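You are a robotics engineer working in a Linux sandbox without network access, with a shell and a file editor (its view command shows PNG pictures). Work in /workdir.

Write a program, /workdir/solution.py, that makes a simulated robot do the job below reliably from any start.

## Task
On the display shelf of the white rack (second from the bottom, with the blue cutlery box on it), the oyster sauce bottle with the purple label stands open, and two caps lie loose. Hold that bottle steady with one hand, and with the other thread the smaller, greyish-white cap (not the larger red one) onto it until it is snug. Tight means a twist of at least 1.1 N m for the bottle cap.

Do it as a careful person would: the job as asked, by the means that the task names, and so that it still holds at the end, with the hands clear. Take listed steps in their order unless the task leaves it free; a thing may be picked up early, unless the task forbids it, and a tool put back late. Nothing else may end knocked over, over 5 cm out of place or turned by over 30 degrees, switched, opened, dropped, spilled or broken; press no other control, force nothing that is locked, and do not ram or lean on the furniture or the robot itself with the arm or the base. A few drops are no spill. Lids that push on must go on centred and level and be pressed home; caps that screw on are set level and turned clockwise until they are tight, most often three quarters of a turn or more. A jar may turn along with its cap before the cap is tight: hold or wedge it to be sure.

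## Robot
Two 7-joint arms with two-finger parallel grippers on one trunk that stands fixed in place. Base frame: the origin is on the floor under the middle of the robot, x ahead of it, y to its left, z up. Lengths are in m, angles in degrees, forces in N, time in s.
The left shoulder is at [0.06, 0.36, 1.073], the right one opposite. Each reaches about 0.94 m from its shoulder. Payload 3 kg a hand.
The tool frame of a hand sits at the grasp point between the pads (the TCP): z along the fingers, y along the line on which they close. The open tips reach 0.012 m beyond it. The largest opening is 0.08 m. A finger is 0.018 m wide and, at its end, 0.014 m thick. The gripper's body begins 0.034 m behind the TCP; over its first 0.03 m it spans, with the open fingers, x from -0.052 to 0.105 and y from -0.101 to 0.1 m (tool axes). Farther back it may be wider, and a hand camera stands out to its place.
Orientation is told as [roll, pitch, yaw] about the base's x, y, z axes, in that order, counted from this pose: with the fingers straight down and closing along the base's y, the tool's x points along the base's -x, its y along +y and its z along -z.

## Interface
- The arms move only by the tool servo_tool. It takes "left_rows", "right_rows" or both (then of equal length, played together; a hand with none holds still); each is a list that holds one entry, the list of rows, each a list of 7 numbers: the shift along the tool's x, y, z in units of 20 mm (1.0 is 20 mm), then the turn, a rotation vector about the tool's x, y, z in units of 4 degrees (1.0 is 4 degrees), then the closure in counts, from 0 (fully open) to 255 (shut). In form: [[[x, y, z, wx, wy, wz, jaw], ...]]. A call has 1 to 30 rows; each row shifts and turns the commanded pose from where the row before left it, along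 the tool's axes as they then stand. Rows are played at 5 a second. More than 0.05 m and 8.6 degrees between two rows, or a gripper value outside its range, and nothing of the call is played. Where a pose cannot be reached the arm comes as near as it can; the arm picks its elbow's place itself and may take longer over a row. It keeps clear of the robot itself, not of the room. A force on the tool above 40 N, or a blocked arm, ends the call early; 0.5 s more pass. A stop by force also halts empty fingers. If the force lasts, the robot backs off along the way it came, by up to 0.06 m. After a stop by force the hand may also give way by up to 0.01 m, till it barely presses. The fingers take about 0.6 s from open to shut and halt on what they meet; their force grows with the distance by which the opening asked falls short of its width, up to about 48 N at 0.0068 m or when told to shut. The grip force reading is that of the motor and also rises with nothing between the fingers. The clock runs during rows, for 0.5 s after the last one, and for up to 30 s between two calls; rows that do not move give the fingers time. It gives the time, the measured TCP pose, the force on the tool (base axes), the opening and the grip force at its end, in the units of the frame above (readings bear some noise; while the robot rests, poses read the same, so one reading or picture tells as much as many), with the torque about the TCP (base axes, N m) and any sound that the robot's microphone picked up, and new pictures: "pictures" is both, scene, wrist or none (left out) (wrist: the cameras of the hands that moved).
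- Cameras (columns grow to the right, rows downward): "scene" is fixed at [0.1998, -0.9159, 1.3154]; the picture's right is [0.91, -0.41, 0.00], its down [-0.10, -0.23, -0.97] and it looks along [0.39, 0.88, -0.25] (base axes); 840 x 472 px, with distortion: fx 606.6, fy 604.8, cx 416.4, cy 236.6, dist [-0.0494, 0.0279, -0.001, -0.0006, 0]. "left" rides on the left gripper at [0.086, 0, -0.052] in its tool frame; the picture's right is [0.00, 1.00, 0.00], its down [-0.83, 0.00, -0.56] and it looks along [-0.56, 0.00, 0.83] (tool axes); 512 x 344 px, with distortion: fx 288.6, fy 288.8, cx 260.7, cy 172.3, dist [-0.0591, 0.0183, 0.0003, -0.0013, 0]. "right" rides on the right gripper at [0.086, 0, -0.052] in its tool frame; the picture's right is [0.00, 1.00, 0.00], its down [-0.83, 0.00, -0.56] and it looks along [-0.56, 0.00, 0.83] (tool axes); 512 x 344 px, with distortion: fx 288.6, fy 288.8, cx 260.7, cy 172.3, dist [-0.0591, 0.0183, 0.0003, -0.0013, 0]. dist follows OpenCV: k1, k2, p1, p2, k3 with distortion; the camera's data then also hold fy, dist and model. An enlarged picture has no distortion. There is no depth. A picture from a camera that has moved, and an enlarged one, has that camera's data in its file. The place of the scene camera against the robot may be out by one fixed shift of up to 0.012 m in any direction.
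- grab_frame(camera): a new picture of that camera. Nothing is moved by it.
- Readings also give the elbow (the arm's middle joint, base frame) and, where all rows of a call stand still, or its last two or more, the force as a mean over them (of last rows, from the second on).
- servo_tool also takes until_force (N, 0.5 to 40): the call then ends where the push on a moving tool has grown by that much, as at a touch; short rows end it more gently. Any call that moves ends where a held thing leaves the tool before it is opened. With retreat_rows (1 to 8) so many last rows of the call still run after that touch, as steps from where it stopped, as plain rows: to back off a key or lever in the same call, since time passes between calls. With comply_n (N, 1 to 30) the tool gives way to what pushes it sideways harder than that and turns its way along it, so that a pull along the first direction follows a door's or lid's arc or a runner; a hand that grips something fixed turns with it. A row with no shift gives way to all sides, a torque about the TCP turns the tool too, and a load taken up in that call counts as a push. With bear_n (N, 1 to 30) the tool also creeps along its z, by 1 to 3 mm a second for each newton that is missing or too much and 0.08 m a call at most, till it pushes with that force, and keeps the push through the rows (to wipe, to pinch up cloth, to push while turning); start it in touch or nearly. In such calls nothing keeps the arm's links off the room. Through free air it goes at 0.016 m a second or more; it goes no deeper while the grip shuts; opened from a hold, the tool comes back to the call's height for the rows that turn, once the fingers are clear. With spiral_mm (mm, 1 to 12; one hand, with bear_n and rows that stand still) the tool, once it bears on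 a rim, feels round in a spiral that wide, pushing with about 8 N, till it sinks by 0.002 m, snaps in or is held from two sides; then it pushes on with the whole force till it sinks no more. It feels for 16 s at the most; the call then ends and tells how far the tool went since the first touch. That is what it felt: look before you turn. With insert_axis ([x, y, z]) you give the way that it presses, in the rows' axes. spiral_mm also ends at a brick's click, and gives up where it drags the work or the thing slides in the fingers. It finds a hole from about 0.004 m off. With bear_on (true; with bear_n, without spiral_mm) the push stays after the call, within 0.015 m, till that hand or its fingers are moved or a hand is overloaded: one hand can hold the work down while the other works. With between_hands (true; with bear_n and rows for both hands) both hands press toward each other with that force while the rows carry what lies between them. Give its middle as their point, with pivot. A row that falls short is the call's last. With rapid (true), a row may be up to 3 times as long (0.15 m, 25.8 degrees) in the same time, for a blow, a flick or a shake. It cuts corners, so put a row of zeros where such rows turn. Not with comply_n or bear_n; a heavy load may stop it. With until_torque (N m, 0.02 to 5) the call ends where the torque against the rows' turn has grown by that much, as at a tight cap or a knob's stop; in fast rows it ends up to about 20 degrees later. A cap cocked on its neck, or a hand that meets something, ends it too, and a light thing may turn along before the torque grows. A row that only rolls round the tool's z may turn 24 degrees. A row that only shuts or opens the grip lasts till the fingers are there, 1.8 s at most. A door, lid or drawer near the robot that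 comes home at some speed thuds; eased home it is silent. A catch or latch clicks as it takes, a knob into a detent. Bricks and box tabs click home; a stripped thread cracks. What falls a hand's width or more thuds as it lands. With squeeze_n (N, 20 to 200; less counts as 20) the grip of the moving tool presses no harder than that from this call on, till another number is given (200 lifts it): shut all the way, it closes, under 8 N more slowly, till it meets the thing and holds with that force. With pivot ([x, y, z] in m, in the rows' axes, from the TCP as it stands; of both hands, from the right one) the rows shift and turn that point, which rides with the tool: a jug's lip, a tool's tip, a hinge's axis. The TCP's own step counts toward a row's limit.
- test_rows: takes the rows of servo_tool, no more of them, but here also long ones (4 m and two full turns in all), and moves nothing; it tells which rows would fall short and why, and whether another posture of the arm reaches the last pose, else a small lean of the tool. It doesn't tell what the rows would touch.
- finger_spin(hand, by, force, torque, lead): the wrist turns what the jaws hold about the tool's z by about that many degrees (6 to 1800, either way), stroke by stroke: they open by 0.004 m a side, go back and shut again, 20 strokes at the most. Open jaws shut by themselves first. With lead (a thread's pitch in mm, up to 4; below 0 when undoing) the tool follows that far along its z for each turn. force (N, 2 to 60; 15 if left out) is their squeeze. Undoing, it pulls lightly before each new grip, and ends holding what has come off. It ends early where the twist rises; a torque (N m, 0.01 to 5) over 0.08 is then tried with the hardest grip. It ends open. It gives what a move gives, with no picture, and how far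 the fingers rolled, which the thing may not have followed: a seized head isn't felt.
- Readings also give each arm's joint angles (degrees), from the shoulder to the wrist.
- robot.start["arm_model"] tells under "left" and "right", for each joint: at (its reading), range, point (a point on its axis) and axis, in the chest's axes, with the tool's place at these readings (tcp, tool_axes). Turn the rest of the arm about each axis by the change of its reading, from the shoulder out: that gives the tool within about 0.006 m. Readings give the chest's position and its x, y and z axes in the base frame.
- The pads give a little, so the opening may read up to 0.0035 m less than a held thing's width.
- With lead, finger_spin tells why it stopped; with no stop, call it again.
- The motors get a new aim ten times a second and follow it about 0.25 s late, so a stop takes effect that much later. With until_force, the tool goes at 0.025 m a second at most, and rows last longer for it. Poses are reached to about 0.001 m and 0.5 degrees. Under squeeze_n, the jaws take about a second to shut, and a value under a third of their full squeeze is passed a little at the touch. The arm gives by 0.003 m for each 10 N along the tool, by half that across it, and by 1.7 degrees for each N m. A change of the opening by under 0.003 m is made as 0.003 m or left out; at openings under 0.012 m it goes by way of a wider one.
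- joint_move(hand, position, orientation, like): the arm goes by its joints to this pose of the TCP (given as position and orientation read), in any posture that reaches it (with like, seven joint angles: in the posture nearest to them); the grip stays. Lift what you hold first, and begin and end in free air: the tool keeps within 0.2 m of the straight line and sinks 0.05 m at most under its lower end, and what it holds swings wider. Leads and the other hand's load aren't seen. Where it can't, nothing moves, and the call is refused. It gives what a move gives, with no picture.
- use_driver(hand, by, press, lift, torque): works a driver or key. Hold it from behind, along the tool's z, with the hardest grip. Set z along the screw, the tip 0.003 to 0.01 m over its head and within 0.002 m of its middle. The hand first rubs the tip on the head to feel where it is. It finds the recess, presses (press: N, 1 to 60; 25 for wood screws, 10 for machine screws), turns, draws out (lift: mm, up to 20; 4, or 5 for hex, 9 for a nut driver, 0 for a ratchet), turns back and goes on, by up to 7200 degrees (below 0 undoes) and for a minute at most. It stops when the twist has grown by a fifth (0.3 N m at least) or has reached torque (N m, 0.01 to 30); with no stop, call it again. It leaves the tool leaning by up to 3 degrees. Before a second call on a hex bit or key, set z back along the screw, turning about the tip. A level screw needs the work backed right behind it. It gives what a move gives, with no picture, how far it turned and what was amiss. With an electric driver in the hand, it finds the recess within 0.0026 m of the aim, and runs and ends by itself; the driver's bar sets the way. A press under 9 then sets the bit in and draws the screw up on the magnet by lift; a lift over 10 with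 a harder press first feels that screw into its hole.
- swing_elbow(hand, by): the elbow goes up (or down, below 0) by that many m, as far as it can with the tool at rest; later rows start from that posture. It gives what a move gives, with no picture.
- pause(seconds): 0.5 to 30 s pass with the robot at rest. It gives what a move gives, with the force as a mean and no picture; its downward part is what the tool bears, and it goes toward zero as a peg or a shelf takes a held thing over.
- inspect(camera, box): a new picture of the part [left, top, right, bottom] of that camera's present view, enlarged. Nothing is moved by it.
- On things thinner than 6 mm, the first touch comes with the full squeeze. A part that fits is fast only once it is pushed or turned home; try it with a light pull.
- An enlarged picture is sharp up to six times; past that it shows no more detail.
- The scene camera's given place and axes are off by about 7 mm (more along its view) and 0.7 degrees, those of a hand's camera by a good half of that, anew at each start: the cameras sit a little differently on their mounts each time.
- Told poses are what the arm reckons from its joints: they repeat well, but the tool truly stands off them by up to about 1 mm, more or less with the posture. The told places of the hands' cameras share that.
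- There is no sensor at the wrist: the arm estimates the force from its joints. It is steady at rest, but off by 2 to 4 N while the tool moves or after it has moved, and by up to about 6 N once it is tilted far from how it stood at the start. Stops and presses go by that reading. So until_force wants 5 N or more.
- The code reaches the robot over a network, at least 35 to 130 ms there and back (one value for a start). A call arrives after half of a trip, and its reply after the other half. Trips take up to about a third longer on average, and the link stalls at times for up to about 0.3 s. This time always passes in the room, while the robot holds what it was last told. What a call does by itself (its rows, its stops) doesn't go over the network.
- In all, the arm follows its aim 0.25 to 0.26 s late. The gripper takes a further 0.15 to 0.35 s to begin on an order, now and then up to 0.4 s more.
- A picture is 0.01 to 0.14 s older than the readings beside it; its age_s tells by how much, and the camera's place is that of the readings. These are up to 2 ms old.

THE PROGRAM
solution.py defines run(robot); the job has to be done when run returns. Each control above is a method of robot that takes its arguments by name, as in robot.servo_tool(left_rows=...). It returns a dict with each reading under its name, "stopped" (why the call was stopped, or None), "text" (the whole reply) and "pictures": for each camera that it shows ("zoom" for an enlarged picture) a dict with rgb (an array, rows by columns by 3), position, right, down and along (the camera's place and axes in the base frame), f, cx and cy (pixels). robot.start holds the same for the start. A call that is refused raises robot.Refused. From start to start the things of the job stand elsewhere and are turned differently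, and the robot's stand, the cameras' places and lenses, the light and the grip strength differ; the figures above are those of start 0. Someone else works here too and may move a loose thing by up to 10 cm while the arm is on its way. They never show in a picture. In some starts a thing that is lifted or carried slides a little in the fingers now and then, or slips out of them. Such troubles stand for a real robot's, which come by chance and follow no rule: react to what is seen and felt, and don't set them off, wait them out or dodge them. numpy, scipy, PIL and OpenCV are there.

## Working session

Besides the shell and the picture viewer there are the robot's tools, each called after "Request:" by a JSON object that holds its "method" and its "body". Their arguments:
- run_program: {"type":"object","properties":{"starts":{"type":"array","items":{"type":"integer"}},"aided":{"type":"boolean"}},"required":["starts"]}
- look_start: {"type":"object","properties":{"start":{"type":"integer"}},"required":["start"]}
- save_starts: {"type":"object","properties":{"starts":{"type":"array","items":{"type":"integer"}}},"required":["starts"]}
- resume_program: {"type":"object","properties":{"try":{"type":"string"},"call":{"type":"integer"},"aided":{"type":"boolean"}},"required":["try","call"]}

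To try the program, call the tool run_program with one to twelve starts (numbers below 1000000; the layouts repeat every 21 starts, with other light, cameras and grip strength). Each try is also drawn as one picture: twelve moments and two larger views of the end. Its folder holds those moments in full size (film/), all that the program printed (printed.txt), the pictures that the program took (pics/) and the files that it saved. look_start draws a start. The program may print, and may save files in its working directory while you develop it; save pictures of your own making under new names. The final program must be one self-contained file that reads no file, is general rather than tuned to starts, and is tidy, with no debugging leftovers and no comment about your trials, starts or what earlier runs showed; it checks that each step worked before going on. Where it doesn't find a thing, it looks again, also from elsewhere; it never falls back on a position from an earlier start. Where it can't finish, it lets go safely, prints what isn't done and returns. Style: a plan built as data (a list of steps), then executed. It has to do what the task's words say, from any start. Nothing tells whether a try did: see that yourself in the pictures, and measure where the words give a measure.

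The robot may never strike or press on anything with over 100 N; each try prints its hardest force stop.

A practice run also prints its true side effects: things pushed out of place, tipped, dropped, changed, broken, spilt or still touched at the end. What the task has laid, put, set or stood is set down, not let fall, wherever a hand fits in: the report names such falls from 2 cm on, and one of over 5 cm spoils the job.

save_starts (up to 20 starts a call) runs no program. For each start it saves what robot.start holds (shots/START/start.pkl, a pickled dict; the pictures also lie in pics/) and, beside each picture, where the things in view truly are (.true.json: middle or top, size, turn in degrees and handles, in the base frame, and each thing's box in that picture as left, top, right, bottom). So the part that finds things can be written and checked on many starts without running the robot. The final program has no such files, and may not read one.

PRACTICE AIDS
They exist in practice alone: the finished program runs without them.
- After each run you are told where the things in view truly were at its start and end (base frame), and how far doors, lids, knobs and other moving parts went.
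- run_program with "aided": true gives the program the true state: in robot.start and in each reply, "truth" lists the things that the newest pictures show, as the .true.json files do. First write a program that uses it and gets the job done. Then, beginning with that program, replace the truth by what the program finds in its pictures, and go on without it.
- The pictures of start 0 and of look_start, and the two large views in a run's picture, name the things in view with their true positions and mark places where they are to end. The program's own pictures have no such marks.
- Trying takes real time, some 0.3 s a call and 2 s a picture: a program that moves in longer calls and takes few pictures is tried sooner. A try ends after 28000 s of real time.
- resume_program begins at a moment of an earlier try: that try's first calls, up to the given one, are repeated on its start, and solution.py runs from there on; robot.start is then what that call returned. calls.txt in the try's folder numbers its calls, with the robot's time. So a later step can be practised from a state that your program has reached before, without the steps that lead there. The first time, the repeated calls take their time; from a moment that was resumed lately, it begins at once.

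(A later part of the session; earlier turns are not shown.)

```bash
cd /workdir && ls && ls dev src && wc -l src/* && cat dev/mk.sh
```

```text
dev
pics
runs
shots
solution.py
src
start0
dev:
S_follow.py
draw.py
exp1.py
exp10.py
exp2.py
exp3.py
exp4.py
exp5.py
exp6.py
exp7.py
exp8.py
exp9.py
exp_common.py
kin.py
known.py
layouts.json
lg.sh
load.py
m.png
m.py
mk.sh
mont.py
mont2.py
ns.py
ns2.py
ns3.py
ns4.py
ns5.py
ns6.py
ns7.py
ortho.png
ortho.py
ortho_p.py
ov.py
ovb.py
racks.py
rp.py
scene_0.png
scene_12.png
scene_16.png
scene_20.png
scene_4.png
scene_8.png
slide.py
sph.py
sv.py
t1.py
t10.py
t11.py
t2.py
t3.py
t4.py
t5.py
t6.py
t7.py
t8.py
t9.py
tdeep.py
tplan.py
trace.py
troute.py
tsee.py
tw.py
tw2.py
wrist_0.png
wrist_14.png
wrist_7.png

src:
a_geom.py
b_plan.py
c_see.py
d_move.py
e_job.py
  217 src/a_geom.py
  443 src/b_plan.py
  322 src/c_see.py
   84 src/d_move.py
  494 src/e_job.py
 1560 total
#!/bin/bash
# usage: mk.sh [dev files...]
cd /workdir; cat src/[a-e]_*.py > solution.py; for f in "$@"; do cat dev/$f >> solution.py; done; python3 -c "import ast;ast.parse(open('/workdir/solution.py').read())"
```

```bash
cd /workdir && cat src/a_geom.py
```

```text
"""Screws the small grey cap onto the open oyster sauce bottle on the display shelf.

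The shelf above leaves no room for an upright hand over the bottle. So one hand (the
worker) brings the bottle out by its neck and gives it to the other (the holder), which
holds it steady while the worker fetches the cap and screws it on. Then the worker takes
the bottle back and stands it where it stood.
"""
from types import SimpleNamespace

import cv2
import numpy as np
from scipy import ndimage, optimize
from scipy.spatial.transform import Rotation

# ---------------------------------------------------------------- sizes (m)
SHELF_Z = 0.800          # top of the display shelf
BEAM_FOOT_Z = 0.750      # lower edge of its front beam
CEILING_Z = 1.186        # lower edge of the next shelf
BAY_WIDTH = 1.12         # between the front posts
BAY_DEPTH = 0.49
BOTTLE_RADIUS, BOTTLE_HEIGHT = 0.027, 0.181
NECK_GRIP = 0.170        # heights on the bottle at which the hands take it
BODY_GRIP = 0.060
CAP_RADIUS, CAP_HEIGHT = 0.019, 0.014
PAD_AHEAD = 0.003        # the middle of the pads lies this far beyond the TCP
FULL_GAP = 0.08

X, Y, UP = np.eye(3)
OTHER = {"left": "right", "right": "left"}


class Trouble(Exception):
    """A step did not work and cannot be made good."""


# ---------------------------------------------------------------- poses
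def turn(axis, degrees):
    """Rotation matrices about x, y or z (axis 0, 1 or 2) for an array of angles."""
    angle = np.radians(degrees)
    i, j = (axis + 1) % 3, (axis + 2) % 3
    out = np.zeros(np.shape(angle) + (3, 3))
    out[..., axis, axis] = 1
    out[..., i, i] = out[..., j, j] = np.cos(angle)
    out[..., j, i] = np.sin(angle)
    out[..., i, j] = -out[..., j, i]
    return out


def apply(rot, vec):
    return (rot @ np.asarray(vec, float)[..., None])[..., 0]


def transposed(rot):
    return np.swapaxes(rot, -1, -2)


def unit(vec):
    return vec / np.linalg.norm(vec, axis=-1, keepdims=True)


def wrap(degrees):
    return (degrees + 180) % 360 - 180


def rotvec(rot):
    return Rotation.from_matrix(rot.reshape(-1, 3, 3)).as_rotvec().reshape(rot.shape[:-1])


def from_rotvec(vec):
    return Rotation.from_rotvec(vec.reshape(-1, 3)).as_matrix().reshape(vec.shape + (3,))


def heading_of(yaw):
    return turn(2, yaw)[..., 0]


def bearing(vec):
    return np.degrees(np.arctan2(vec[..., 1], vec[..., 0]))


def aimed(yaw, dip):
    """Tool axes with the fingers pointing along yaw and dip degrees down, camera on top."""
    return turn(2, yaw) @ turn(1, dip) @ np.array([[0.0, 0, 1], [0, -1, 0], [1, 0, 0]])


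FINGERS_DOWN = np.diag([-1.0, 1, -1])


def axes_of(orientation):
    roll, pitch, yaw = orientation
    return turn(2, yaw) @ turn(1, pitch) @ turn(0, roll) @ FINGERS_DOWN


def orientation_of(axes):
    rot = axes @ FINGERS_DOWN
    yaw = bearing(rot[:, 0]) if np.hypot(rot[0, 0], rot[1, 0]) > 1e-6 else 0.0
    rest = turn(2, -yaw) @ rot
    roll, pitch = np.degrees([np.arctan2(-rest[1, 2], rest[1, 1]), np.arctan2(-rest[2, 0], rest[0, 0])])
    return [float(roll), float(pitch), float(yaw)]


def sweep(poses, step=0.02, swing=5.0):
    """Poses (place, axes) in small steps along straight legs; the first pose is left out."""
    out = []
    for (p0, r0), (p1, r1) in zip(poses, poses[1:]):
        spin = rotvec(transposed(r0) @ r1)
        size = max(np.linalg.norm(p1 - p0, axis=-1).max() / step,
                   np.degrees(np.linalg.norm(spin, axis=-1).max()) / swing)
        count = max(1, int(np.ceil(size)))
        out += [(p0 + (p1 - p0) * t, r0 @ from_rotvec(spin * t)) for t in np.arange(1, count + 1) / count]
    return out


# ---------------------------------------------------------------- the arms
UPPER_ARM = np.array([0.0825, 0, 0.316])
FOREARM = np.array([-0.0825, 0, 0.384])
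WRIST_OFFSET, HAND_LENGTH = 0.088, 0.207
STRAIGHT_ELBOW = np.degrees(np.arctan(0.0825 / 0.316) + np.arctan(0.0825 / 0.384))

# Balls that cover the right arm, as link, x, y, z, radius. The left arm is its mirror image.
BALLS = np.array(
    [(1, 0, 0, 0, .07), (1, 0, .07, 0, .062), (1, 0, 0, .08, .062), (1, 0, 0, .16, .06),
     (2, -.0825, 0, -.09, .06), (2, -.04, .03, -.04, .06), (2, 0, .06, 0, .06),
     (3, 0, 0, 0, .058), (3, 0, -.06, 0, .06), (3, -.065, -.025, .04, .06), (3, -.0825, 0, .1, .06),
     (4, 0, 0, -.22, .06), (4, 0, .04, -.17, .05), (4, 0, .075, -.12, .038), (4, 0, .085, -.07, .042),
     (4, 0, .08, 0, .054), (4, 0, .03, 0, .054),
     (5, 0, 0, 0, .056), (5, -.045, 0, -.01, .05), (5, -.088, 0, -.04, .052), (5, -.088, 0, .02, .048),
     (6, 0, 0, -.135, .048), (6, 0, -.066, -.125, .028), (6, 0, .065, -.115, .022),
     (6, .098, 0, -.069, .026), (6, .06, 0, -.09, .014), (6, -.036, 0, -.056, .021)]
    + [(6, 0, y, z, .026) for y in np.linspace(-.079, .079, 6) for z in (-.058, -.08)]
    + [(6, 0, y, -.018, .012) for y in (-.052, .052)])
BALL_LINK, BALL_RADIUS = BALLS[:, 0].astype(int), BALLS[:, 4]
BALL_SLACK = np.where(BALL_LINK == 6, 0.008, 0.0)   # the hand's way is known better than the arm's


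class Arm:
    """Kinematics of one arm. Postures are arrays of seven joint readings in degrees."""

    def __init__(self, hand, start):
        model = start["arm_model"][hand]
        self.hand = hand
        self.mirror = 1 if hand == "right" else -1
        self.shoulder = np.array(start["chest position"]) + model["point"][0]
        self.low, self.high = np.array(model["range"]).T

    def links(self, q):
        """Origins and axes of the seven links; the last is the tool."""
        q = np.asarray(q, float)
        rots = []
        for k in range(7):
            joint = turn(1, q[..., k]) if k % 2 else turn(2, self.mirror * q[..., k])
            rots.append(rots[-1] @ joint if rots else joint)
        elbow = self.shoulder + rots[2] @ UPPER_ARM
        wrist = elbow + rots[3] @ FOREARM
        tcp = wrist - WRIST_OFFSET * rots[5][..., 0] + HAND_LENGTH * rots[6][..., 2]
        shoulder = np.broadcast_to(self.shoulder, elbow.shape)
        return np.stack([shoulder, shoulder, elbow, elbow, wrist, wrist, tcp], -2), np.stack(rots, -3)

    def tool(self, q):
        origins, rots = self.links(q)
        return origins[..., 6, :], rots[..., 6, :, :]

    def balls(self, q):
        origins, rots = self.links(q)
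        return origins[..., BALL_LINK, :] + apply(rots[..., BALL_LINK, :, :], BALLS[:, 1:4] * [1, self.mirror, 1])

    def postures(self, places, axes, spacing=10.0):
        """All postures for these tool poses, and for each the number of its pose."""
        last = np.arange(self.low[6] + 4, self.high[6], spacing)
        which = np.repeat(np.arange(len(places)), len(last))
        q7 = np.tile(last, len(places))
        r6 = axes[which] @ turn(2, -self.mirror * q7)
        wrist = places[which] - HAND_LENGTH * r6[..., 2] + WRIST_OFFSET * r6[..., 0]
        back = apply(transposed(r6), self.shoulder - wrist)
        a, b = np.linalg.norm(UPPER_ARM), np.linalg.norm(FOREARM)
        found = []
        with np.errstate(invalid="ignore"):
            q4 = STRAIGHT_ELBOW + np.degrees(np.arccos(((back ** 2).sum(-1) - a * a - b * b) / (2 * a * b)))
            seen = -(turn(1, -q4) @ UPPER_ARM + FOREARM)
            spread = np.arccos(seen[:, 2] / np.hypot(back[:, 0], back[:, 2]))
            for wrist_side in (1, -1):
                q6 = wrap(np.degrees(np.arctan2(-back[:, 0], back[:, 2]) + wrist_side * spread) - 90) + 90
                q5 = wrap(np.where(seen[:, 0] < 0, 180, 0) - bearing(apply(turn(1, q6), back)))
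                r3 = r6 @ turn(1, -q6) @ turn(2, -q5) @ turn(1, -q4)
                for side in (1, -1):
                    q1 = bearing(side * r3[:, :, 2])
                    q2 = side * np.degrees(np.arccos(r3[:, 2, 2]))
                    q3 = bearing(side * r3[:, 2, :] * [-1, 1, 1])
                    m = self.mirror
                    found.append(np.stack([m * q1, q2, m * q3, q4, m * q5, q6, q7], -1))
        q, which = np.concatenate(found), np.tile(which, 4)
        good = ((q > self.low) & (q < self.high)).all(-1)
        return q[good], which[good]

    def follow(self, q, poses):
        """The postures that the servo goes through along these poses, and its worst miss."""
        q = np.array(q, float)
        trail, miss = [q], 0.0
        sign = np.where(np.arange(7) % 2, 1, self.mirror)[:, None]
        for place, axes in poses:
            for _ in range(3):
                origins, rots = self.links(q)
                tcp = origins[..., 6, :]
                error = np.concatenate([place - tcp, rotvec(axes @ transposed(rots[..., 6, :, :]))], -1)
                pins = np.stack([rots[..., k, :, 1 if k % 2 else 2] for k in range(7)], -2) * sign
                pivots = origins[..., [0, 0, 0, 3, 4, 4, 6], :]
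                rates = np.concatenate([np.cross(pins, tcp[..., None, :] - pivots), pins], -1)
                push = np.linalg.solve(transposed(rates) @ rates + 1e-5 * np.eye(6), error[..., None])
                q = q + np.clip(np.degrees(rates @ push)[..., 0], -30, 30)
            miss = np.maximum(miss, np.linalg.norm(error, axis=-1))
            trail.append(q)
        return np.stack(trail, -2), miss

    def ease(self, q):
        """How far postures are from joint stops and full stretch: 1 is ample, 0 is at the limit."""
        stops = np.minimum(q - self.low, self.high - q).min(-1)
        return np.minimum(stops / 14, (q[..., 3] - STRAIGHT_ELBOW) / 22)
```

```bash
cd /workdir && cat src/b_plan.py
```

```text
# ---------------------------------------------------------------- the room
BOTTLE_BALLS = np.array([(.027, .03), (.06, .029), (.09, .028), (.12, .024), (.145, .021), (.168, .02)])
AMPLE = 0.04             # clearance that counts as ample
LEAST = 0.2              # lowest score of a way that may be taken


def corner_distance(a, b):
    """Signed distance from the region where both a and b are below zero."""
    return np.hypot(np.maximum(a, 0), np.maximum(b, 0)) + np.minimum(np.maximum(a, b), 0)


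def bottle_balls(foot):
    return np.asarray(foot)[..., None, :] + BOTTLE_BALLS[:, :1] * UP, BOTTLE_BALLS[:, 1]


def joined(*groups):
    return np.concatenate([g[0] for g in groups]), np.concatenate([g[1] for g in groups])


def apart(centres, radii, group):
    """Clearance between balls (any leading axes) and one group of balls."""
    others, sizes = group
    square = (centres ** 2).sum(-1)[..., None] + (others ** 2).sum(-1) - 2 * centres @ others.T
    return ((np.sqrt(np.maximum(square, 0)) - sizes).min(-1) - radii).min(-1)


class Rack:
    """The rack's frame: u runs into the shelf, v to the left from the inside of the left post."""

    CELL = 0.01
    GRID_LOW = np.array([-0.1, -BAY_WIDTH, SHELF_Z])
    GRID_SHAPE = (60, 112, 39)

    def __init__(self, yaw, front, left):
        self.yaw = yaw
        self.axes = turn(2, yaw)
        self.origin = self.axes @ [front, left, 0]
        self.clutter = np.ones(self.GRID_SHAPE)     # distance from the other things on the shelf
        self.passage = np.ones(self.GRID_SHAPE[:2])   # room round a bottle that is carried low

    def local(self, points):
        return (points - self.origin) @ self.axes

    def world(self, points):
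        return np.asarray(points, float) @ self.axes.T + self.origin

    def cells(self):
        return self.GRID_LOW + (np.stack(np.indices(self.GRID_SHAPE), -1) + 0.5) * self.CELL

    def fill(self, taken, cap):
        spots = self.cells()[:, :, 0]
        from_cap = np.linalg.norm((spots - self.local(cap))[..., :2], axis=-1) - CAP_RADIUS
        taken = taken & (from_cap > 0.014)[..., None]
        self.clutter = (ndimage.distance_transform_edt(~taken) - 0.5) * self.CELL
        self.passage = np.minimum.reduce([self.clutter.min(-1), from_cap, -spots[..., 1]]) - BOTTLE_RADIUS

    def sample(self, field, points):
        index = (self.local(points) - self.GRID_LOW) / self.CELL - 0.5
        return ndimage.map_coordinates(field, np.moveaxis(index, -1, 0)[:field.ndim], order=1, mode="nearest")

    def from_clutter(self, points):
        return self.sample(self.clutter, points)

    def way_out(self):
        """For each place on the shelf, how far the bottle has to go to leave it."""
        cost = self.CELL * np.where(self.passage > 0.018, 1, np.where(self.passage > 0.008, 2, 12))
        goal = self.cells()[:, :, 0, 0] < OVER_EDGE - 0.03
        left = np.where(goal, 0, 9.0)
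        for _ in range(sum(left.shape)):
            straight = ndimage.minimum_filter(left, footprint=[[0, 1, 0], [1, 0, 1], [0, 1, 0]]) + cost
            left = np.minimum.reduce([left, straight, ndimage.minimum_filter(left, 3) + 1.41 * cost])
        return left

    def from_frame(self, points):
        """Distance from the rack, taken as a wall with one open bay, and from the robot's stand."""
        u, v, z = np.moveaxis(self.local(points), -1, 0)
        inside = np.minimum.reduce([z - SHELF_Z, CEILING_Z - z, -v, v + BAY_WIDTH])
        x, y = points[..., 0], points[..., 1]
        return np.minimum.reduce([corner_distance(-u, inside), BAY_DEPTH - u,
                                  corner_distance(x - 0.21, z - 0.74), corner_distance(x + 0.04, np.abs(y) - 0.13)])

    def clearance(self, centres, radii):
        return (np.minimum(self.from_frame(centres), self.from_clutter(centres)) - radii).min(-1)


# ---------------------------------------------------------------- choosing the ways
STAND_OFF = 0.10         # a hand starts its straight run at the bottle from this far
OVER_EDGE = -0.04
LIFT = 0.015             # the bottle is carried just over the shelf
HOVER = 0.062            # height of the TCP over the mouth while the hand looks at it
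CAP_GRIP_Z = SHELF_Z + 0.0145
SPARE = np.array([15, 45, 15, 15, 15, 25, 15])   # how far a winding route keeps from each joint's stops


def neck_pose(foot, yaw, dip):
    axes = aimed(yaw, dip)
    return foot + NECK_GRIP * UP - PAD_AHEAD * axes[..., 2], axes


def cap_pose(cap, axes):
    return cap * [1, 1, 0] + CAP_GRIP_Z * UP - PAD_AHEAD * axes[..., 2] * [1, 1, 0], axes


def backed(pose, by):
    """The pose drawn back level, against the way that its fingers point."""
    place, axes = pose
    return place - by * unit(axes[..., 2] * [1, 1, 0]), axes


def raised(pose, by):
    return pose[0] + np.asarray(by)[..., None] * UP, pose[1]


def best_few(scores, count, kinds=None):
    """The numbers of the best usable entries, at most two of each kind."""
    chosen, used = [], {}
    for i in np.argsort(-scores):
        if scores[i] < LEAST or len(chosen) == count:
            break
        kind = i if kinds is None else kinds[i]
        if used.get(kind, 0) < 2:
            used[kind] = used.get(kind, 0) + 1
            chosen.append(i)
    return np.array(chosen, int)


def grid(*values):
    return [g.ravel() for g in np.meshgrid(*values, indexing="ij")]


class Planner:
    """Finds postures and ways that keep clear of the rack, the things on it and the other arm."""

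    def __init__(self, arms, rack):
        self.arms, self.rack = arms, rack
        self.rng = np.random.default_rng(0)

    def body(self, hand, q):
        return self.arms[hand].balls(q), BALL_RADIUS

    def score(self, hand, q, avoid=None):
        """Scores of postures: 1 and more is ample room all round, 0 is touching or at a stop."""
        arm = self.arms[hand]
        centres = arm.balls(q)
        room = self.rack.clearance(centres[..., 4:, :], BALL_RADIUS[4:] - BALL_SLACK[4:])
        if avoid is not None:
            room = np.minimum(room, apart(centres, BALL_RADIUS, avoid))
        trunk = arm.shoulder + np.array([0, -0.12, -0.24])[:, None] * UP, np.array([0.11, 0.07, 0.09])
        room = np.minimum(room, apart(centres[..., 15:, :], BALL_RADIUS[15:], trunk))
        return np.minimum(room / AMPLE, arm.ease(q))

    def run(self, hand, q, poses, avoid=None):
        """Follows poses from postures q; gives the postures on the way and the way's score."""
        trail, miss = self.arms[hand].follow(q, sweep(poses))
        scores = np.minimum(self.score(hand, trail, avoid), 1.5)
        haste = np.abs(np.diff(trail, axis=-2)).max((-1, -2))
        worst = np.minimum(scores.min(-1), (24 - haste) / 12)
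        return trail, np.where(miss < 0.002, np.minimum(worst, 1) + 0.1 * scores.mean(-1), -1.0)

    def options(self, hand, pose, count, avoid=None, spacing=10.0):
        """The best postures for a row of poses, and the number of the pose of each."""
        q, which = self.arms[hand].postures(*pose, spacing)
        front = np.abs(q[:, 0]) < 115
        q, which = q[front], which[front]
        if len(q):
            keep = best_few(np.minimum(self.score(hand, q, avoid), 1.2) - 0.0005 * np.abs(q[:, 2]), count, which)
            q, which = q[keep], which[keep]
        return q, which

    def station(self, hand, q, spot, dip, avoid):
        """A short route from posture q to a good one for looking into the bay from about this spot, or None."""
        back, aside, lean = grid([0, 0.04, 0.08], [0, -0.04, 0.04, -0.08, 0.08, -0.14, 0.14], [0, -6, 6])
        places = spot + np.column_stack([-back, aside, 0 * back]) @ self.rack.axes.T
        axes = aimed(self.rack.yaw - 25 * (places @ self.rack.axes[:, 1]), dip + lean) @ turn(2, 180)
        options, which = self.arms[hand].postures(places, axes)
        if not len(options):
            return None
        scores = self.score(hand, options, avoid)
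        cost = (2 * back + 2 * np.abs(aside) + 0.01 * np.abs(lean))[which] + 0.0015 * np.abs(options - q).sum(-1)
        merit = np.where(scores > 0.6, 3 + np.minimum(scores, 1) - cost - 0.002 * np.abs(options[:, 2]), 0)
        routes = (self.route(hand, q, options[i], avoid, winding=False) for i in best_few(merit, 8, which))
        return next((route for route in routes if route), None)

    def extend(self, hand, ways, feet, yaws, count, to_go=0.0):
        """Adds one leg to each way of carrying the bottle and keeps the best."""
        starts = np.array([w.poses[-1][0] for w in ways]), np.array([w.poses[-1][1] for w in ways])
        ends = neck_pose(feet, yaws, np.array([w.dip for w in ways]))
        trail, scores = self.run(hand, [w.trail[-1] for w in ways], [starts, ends])
        passed = np.array([w.foot for w in ways])[:, None]
        passed = passed + (feet[:, None] - passed) * np.linspace(0, 1, 16)[1:, None]
        gone = np.linalg.norm((passed - ways[0].home)[..., :2], axis=-1)
        cramped = max(0, 0.02 - self.rack.sample(self.rack.passage, ways[0].home[None])[0])
        room = self.rack.sample(self.rack.passage, passed) + cramped * np.maximum(0, 1 - gone / 0.08)
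        room = np.where(self.rack.local(passed)[..., 0] < OVER_EDGE, 1, room)
        scores = np.minimum.reduce([scores, room.min(-1) / 0.025, [w.score for w in ways]])
        rank = 2 + np.minimum(scores, 0.9) + 0.15 * np.minimum(self.score(hand, trail[:, -1]), 1.5) - 1.5 * to_go
        keep = best_few(np.where(scores > LEAST, rank, 0), count, [w.kind for w in ways])
        return [SimpleNamespace(**{**vars(ways[i]), "score": scores[i], "foot": feet[i], "yaw": yaws[i],
                                   "poses": ways[i].poses + [(ends[0][i], ends[1][i])],
                                   "trail": np.concatenate([ways[i].trail, trail[i, 1:]])}) for i in keep]

    def exits(self, hand, foot):
        """Ways to take the standing bottle by its neck and bring it upright over the shelf's edge."""
        arm, rack, rng = self.arms[hand], self.rack, self.rng
        yaw, dip = grid(bearing(foot - arm.shoulder) + np.arange(-36, 61, 6) * arm.mirror, [0, 10, 20, 30, 40])
        pose = neck_pose(foot, yaw, dip)
        q, which = self.options(hand, pose, 260, spacing=6.0)
        ways = [SimpleNamespace(score=1.2, home=foot, foot=foot, yaw=yaw[n], dip=dip[n], kind=i,
                                poses=[(pose[0][n], pose[1][n])], trail=q[i][None]) for i, n in enumerate(which)]
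        for back in (0, 0.045):
            if ways:
                yaws = np.array([w.yaw for w in ways])
                ways = self.extend(hand, ways, foot + LIFT * UP - back * heading_of(yaws), yaws, 200)
        to_go = rack.way_out()
        out = []
        for _ in range(7):
            out += [w for w in ways if rack.local(w.foot)[0] < OVER_EDGE]
            ways = [w for w in ways if rack.local(w.foot)[0] >= OVER_EDGE]
            if not ways:
                break
            ways = ways * (600 // len(ways))
            now = np.array([w.foot for w in ways])
            tries = now[:, None] + heading_of(rng.uniform(0, 360, (len(now), 6))) * rng.uniform(0.05, 0.17, (len(now), 6, 1))
            left = rack.sample(to_go, tries)
            feet = tries[np.arange(len(now)), left.argmin(-1)]
            swing = np.linalg.norm(feet - now, axis=-1) * rng.uniform(-40, 300, len(now))
            ways = self.extend(hand, ways, feet, np.array([w.yaw for w in ways]) + arm.mirror * swing, 80,
                               left.min(-1))
        return sorted(out, key=lambda w: -min(w.score, 0.9) + 0.03 * len(w.poses))[:80]

    def carries(self, hand, exits, bench):
        """These ways, carried on till the bottle's foot is at the point bench; best first."""
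        arm = self.arms[hand]
        n, swing = grid(np.arange(len(exits)), [10, 30, 50, 70])
        yaws = bearing(bench - arm.shoulder) + arm.mirror * swing
        ways = self.extend(hand, [exits[i] for i in n], np.tile(bench, (len(n), 1)), yaws, 24)
        if not ways:
            return []
        end = np.array([w.poses[-1][0] for w in ways]), np.array([w.poses[-1][1] for w in ways])
        trail, scores = self.run(hand, [w.trail[-1] for w in ways], [end, backed(end, STAND_OFF)])
        for way, away, score in zip(ways, trail, scores):
            way.away, way.score = away, min(way.score, score)
        ways = sorted(ways, key=lambda w: -w.score)[:10]
        for way in ways:
            way.entry = self.retreat(hand, way)
            way.score = min(way.score, way.entry.score)
        return ways

    def retreat(self, hand, carry):
        """The best way for the open hand from the standing bottle's neck to outside the rack."""
        grip = carry.poses[0]
        clear = backed(grip, STAND_OFF)
        first, near = self.run(hand, carry.trail[0], [grip, clear])
        depth = (self.rack.local(clear[0])[0] + 0.08) / np.cos(np.radians(bearing(grip[1][:, 2]) - self.rack.yaw))
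        later = [pose for pose in carry.poses[3:] if (pose[0] - clear[0]) @ grip[1][:, 2] < 0.03]
        ways = []
        for poses in [[backed(clear, np.clip(depth, 0.04, 0.6))]] + [later[k:] for k in range(len(later))]:
            trail, score = self.run(hand, first[-1], [clear] + poses, bottle_balls(carry.home))
            ways.append(SimpleNamespace(score=min(score, near, 0.9), poses=poses, trail=trail))
        return max(ways, key=lambda way: way.score - 0.03 * len(way.poses))

    def holds(self, hand, bench):
        """Ways for a level hand to take the bottle's body at the bench, best first."""
        arm = self.arms[hand]
        yaw, roll = grid(bearing(bench - arm.shoulder) + arm.mirror * np.arange(10, 91, 10), [180])
        axes = aimed(yaw, 0 * yaw) @ turn(2, roll)
        place = bench + BODY_GRIP * UP - PAD_AHEAD * axes[..., 2]
        q, which = self.options(hand, (place, axes), 18)
        if not len(q):
            return []
        pose = place[which], axes[which]
        trail, scores = self.run(hand, q, [pose, backed(pose, STAND_OFF)])
        return [SimpleNamespace(score=scores[i], pose=(pose[0][i], pose[1][i]), q=q[i], away=trail[i], yaw=yaw[which[i]])
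                for i in best_few(scores, 6, which)]

    def screwing(self, hand, bench, avoid):
        """The best posture for an upright hand over the mouth, with room to turn all round."""
        yaw = np.arange(0, 360, 30.0)
        place = np.tile(bench + (BOTTLE_HEIGHT + HOVER) * UP, (len(yaw), 1))
        axes = aimed(yaw, 90 + 0 * yaw)
        q, which = self.options(hand, (place, axes), 24, avoid)
        if not len(q):
            return None
        trail, scores = self.run(hand, q, [(place[which], axes[which]), (place[which] - HOVER * UP, axes[which])], avoid)
        spun = np.repeat(trail[:, -1:], 12, 1)
        spun[..., 6] = np.linspace(-180, 90, 12)
        scores = np.minimum(scores, self.score(hand, spun, avoid).min(-1))
        scores = np.minimum(scores, 1) - 0.002 * np.abs(q[:, 2]) - 0.001 * np.abs(q[:, 6] + 45)
        i = scores.argmax()
        return SimpleNamespace(score=scores[i], q=q[i], pose=(place[which[i]], axes[which[i]])) if scores[i] > LEAST else None

    def cap_ways(self, hand, cap, dips, avoid=None, quarters=(0,)):
        """Ways from the cap to outside the rack, best first; the hand may turn by quarters over the cap."""
        arm = self.arms[hand]
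        toward = bearing(cap - arm.shoulder)
        yaw, dip = grid(toward + (np.arange(0, 360, 20) if min(dips) == 90 else np.arange(-40, 41, 10)), dips)
        place, axes = cap_pose(cap, aimed(yaw, dip))
        q, which = self.options(hand, (place, axes), 40, avoid)
        if not len(q):
            return []
        n, out_yaw, quarter = grid(np.arange(len(q)), np.array([0, 0.5, 1]) * wrap(toward - self.rack.yaw), quarters)
        grip = place[which[n]], axes[which[n]]
        over = raised(grip, 0.035)
        way = heading_of(out_yaw + self.rack.yaw)
        outside = over[0] - way * ((self.rack.local(cap)[0] + 0.13) / (way @ self.rack.axes[:, 0]))[:, None], over[1]
        poses = [grip, over, outside, raised(outside, 0.08)]
        trail, scores = self.run(hand, q[n], poses, avoid)
        if any(quarters):
            scores = np.minimum(scores, self.run(hand, q[n], [grip, (grip[0], grip[1] @ turn(2, quarter))], avoid)[1])
        scores = scores - 0.004 * (90 - dip[which[n]])
        return [SimpleNamespace(score=scores[i], poses=[(p[i], r[i]) for p, r in poses], q=trail[i, -1], quarter=quarter[i])
                for i in best_few(scores, 4, n)]

    def any_cap_ways(self, hand, cap, avoid=None):
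        """Ways that centre the cap between the fingers; failing those, ways that can bring it nearer."""
        centring = self.cap_ways(hand, cap, [90], avoid, (-90, 90))
        if centring and centring[0].score > 0.4:
            return centring
        plain = self.cap_ways(hand, cap, [90], avoid) + self.cap_ways(hand, cap, [80, 70, 62], avoid)
        return sorted(plain, key=lambda way: -way.score)

    def cap_move(self, hand, q, grip, avoid):
        """The best place near the shelf's edge to which the held cap can go, to be centred there."""
        here = self.rack.local(grip[0])
        best, best_score = None, LEAST
        for u, v in zip(*grid([0.035, 0.07], here[1] + np.arange(-0.12, 0.13, 0.04))):
            spot = self.rack.world([u, v, SHELF_Z])
            there = cap_pose(spot, grip[1])
            room = self.rack.from_clutter(np.linspace(grip[0], there[0], 12)).min() - CAP_RADIUS
            score = min(room / 0.03, self.run(hand, q, [grip, raised(grip, 0.02), raised(there, 0.02), there], avoid)[1])
            if score > best_score:
                score = min(score, max([way.score for way in self.cap_ways(hand, spot, [90], avoid, (-90, 90))], default=0))
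            if score > best_score:
                best, best_score = spot, score
        return best

    def benches(self, holder):
        """Places in the air before the rack where the bottle's foot might be held."""
        x, y, z = grid(np.arange(0.30, 0.61, 0.05), np.arange(-0.3, 0.31, 0.1), [0.84, 0.92])
        points = np.stack([x, y, z], -1)
        u = self.rack.local(points)[:, 0]
        reach = [np.linalg.norm((points - self.arms[h].shoulder)[:, :2], axis=-1) for h in (holder, OTHER[holder])]
        cost = np.abs(u + 0.2) + np.abs(reach[0] - 0.55) + np.abs(reach[1] - 0.6) + 0.3 * (z - SHELF_Z)
        return [points[i] for i in np.argsort(cost) if u[i] < -0.125]

    def teamwork(self, foot, cap, best=None):
        """Chooses the worker, the bench and the ways there, unless the best choice so far is as good."""
        workers = []
        for hand in self.arms:
            caps = self.any_cap_ways(hand, cap)
            exits = self.exits(hand, foot) if caps else []
            if exits:
                ease = min(max(w.score for w in exits), caps[0].score, 1.0)
                workers.append((ease + 0.2 * (caps[0].quarter != 0), hand, exits, ease))
        for _, hand, exits, ease in sorted(workers, key=lambda w: -w[0]):
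            for bench in self.benches(OTHER[hand])[:14]:
                if best and best.score > min(0.75, 0.85 * ease):
                    break
                team = self.team_at(hand, exits, cap, bench, best.score if best else LEAST)
                best = team or best
        return best

    def team_at(self, worker, exits, cap, bench, to_beat):
        holder = OTHER[worker]
        holds = [h for h in self.holds(holder, bench) if h.score > to_beat]
        carries = [c for c in self.carries(worker, exits, bench) if c.score > to_beat] if holds else []
        pairs = []
        for hold in holds:
            waiting, holding = self.body(holder, hold.away[-1]), self.body(holder, hold.q)
            for carry in carries:
                room = min(apart(*self.body(worker, np.concatenate([carry.trail, carry.entry.trail])), waiting).min(),
                           apart(*self.body(worker, carry.away), holding).min())
                pairs.append((min(hold.score, carry.score, room / AMPLE), hold, carry))
        tried, best = [], None
        for score, hold, carry in sorted(pairs, key=lambda p: -p[0]):
            if score <= to_beat or len(tried) == 2 or any(hold is h for h in tried):
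                continue
            tried.append(hold)
            holding = self.body(holder, hold.q)
            screw = self.screwing(worker, bench, holding)
            caps = self.any_cap_ways(worker, cap, joined(holding, bottle_balls(bench))) if screw else []
            if caps and min(screw.score + 0.1, caps[0].score) > to_beat:
                to_beat = min(score, screw.score + 0.1, caps[0].score)
                best = SimpleNamespace(score=to_beat, worker=worker, holder=holder, bench=bench,
                                       hold=hold, carry=carry, screw=screw, cap=caps[0])
        return best

    def route(self, hand, start, goal, avoid, winding=True):
        """Postures from start to goal with straight, clear legs in joint space between them, or None."""
        arm = self.arms[hand]
        ends = np.array([start, goal])
        at_ends = self.score(hand, ends, avoid) - 0.1

        def clear(a, b):
            q = np.linspace(a, b, int(np.abs(b - a).max() / 4) + 2)
            need = np.minimum((at_ends + np.abs(q[:, None] - ends).max(-1) / 80).min(-1), 0.75)
            return (self.score(hand, q, avoid) >= need).all()

        if at_ends[1] < 0:
            return None
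        if clear(start, goal):
            return [start, goal]
        vias = start + (goal - start) * self.rng.random((900, 7)) + self.rng.normal(0, np.linspace(5, 40, 900), (7, 900)).T
        vias = vias[self.score(hand, vias, avoid) > 0.9]
        lengths = np.linalg.norm(arm.balls(vias)[:, None] - arm.balls(ends), axis=-1).mean(-1).sum(-1)
        for via in vias[np.argsort(lengths + 0.01 * np.maximum(np.abs(vias[:, 1]) - 45, 0))[:250]]:
            if clear(start, via) and clear(via, goal):
                return [start, via, goal]
        path = self.winding_route(arm, start, goal, clear) if winding else None
        return path and self.drawn_taut(path, clear)

    def winding_route(self, arm, start, goal, clear):
        """Grows trees of clear legs from both ends till they meet."""
        trees = [[[start]], [[goal]]]
        for attempt in range(4000):
            mine, theirs = trees[attempt % 2], trees[1 - attempt % 2]
            spare = np.maximum(SPARE - attempt / 40, 15)
            aim = start + (goal - start) * self.rng.random(7) + self.rng.normal(0, 15 + attempt / 30, 7)
            aim = np.clip(aim, arm.low + spare, arm.high - spare)
            near = min(mine, key=lambda branch: np.abs(branch[-1] - aim).sum())
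            new = near[-1] + (aim - near[-1]) * 40 / max(40, np.abs(aim - near[-1]).max())
            if clear(near[-1], new):
                mine.append(near + [new])
                meet = min(theirs, key=lambda branch: np.abs(branch[-1] - new).sum())
                if clear(new, meet[-1]):
                    return (mine[-1] + meet[::-1])[::-1 if attempt % 2 else 1]
        return None

    def drawn_taut(self, path, clear):
        """The path with its corners cut and its needless postures left out."""
        for _ in range(300):
            cut = np.sort(self.rng.uniform(0, len(path) - 1, 2))
            first, last = cut.astype(int)
            ends = [path[k] + share * (path[k + 1] - path[k]) for k, share in zip((first, last), cut % 1)]
            if first < last and clear(*ends):
                path = path[:first + 1] + ends + path[last + 1:]
        short = path[:1]
        while len(path) > 1:
            path = path[next(k for k in range(len(path) - 1, 0, -1) if k == 1 or clear(path[0], path[k])):]
            short.append(path[0])
        return short
```

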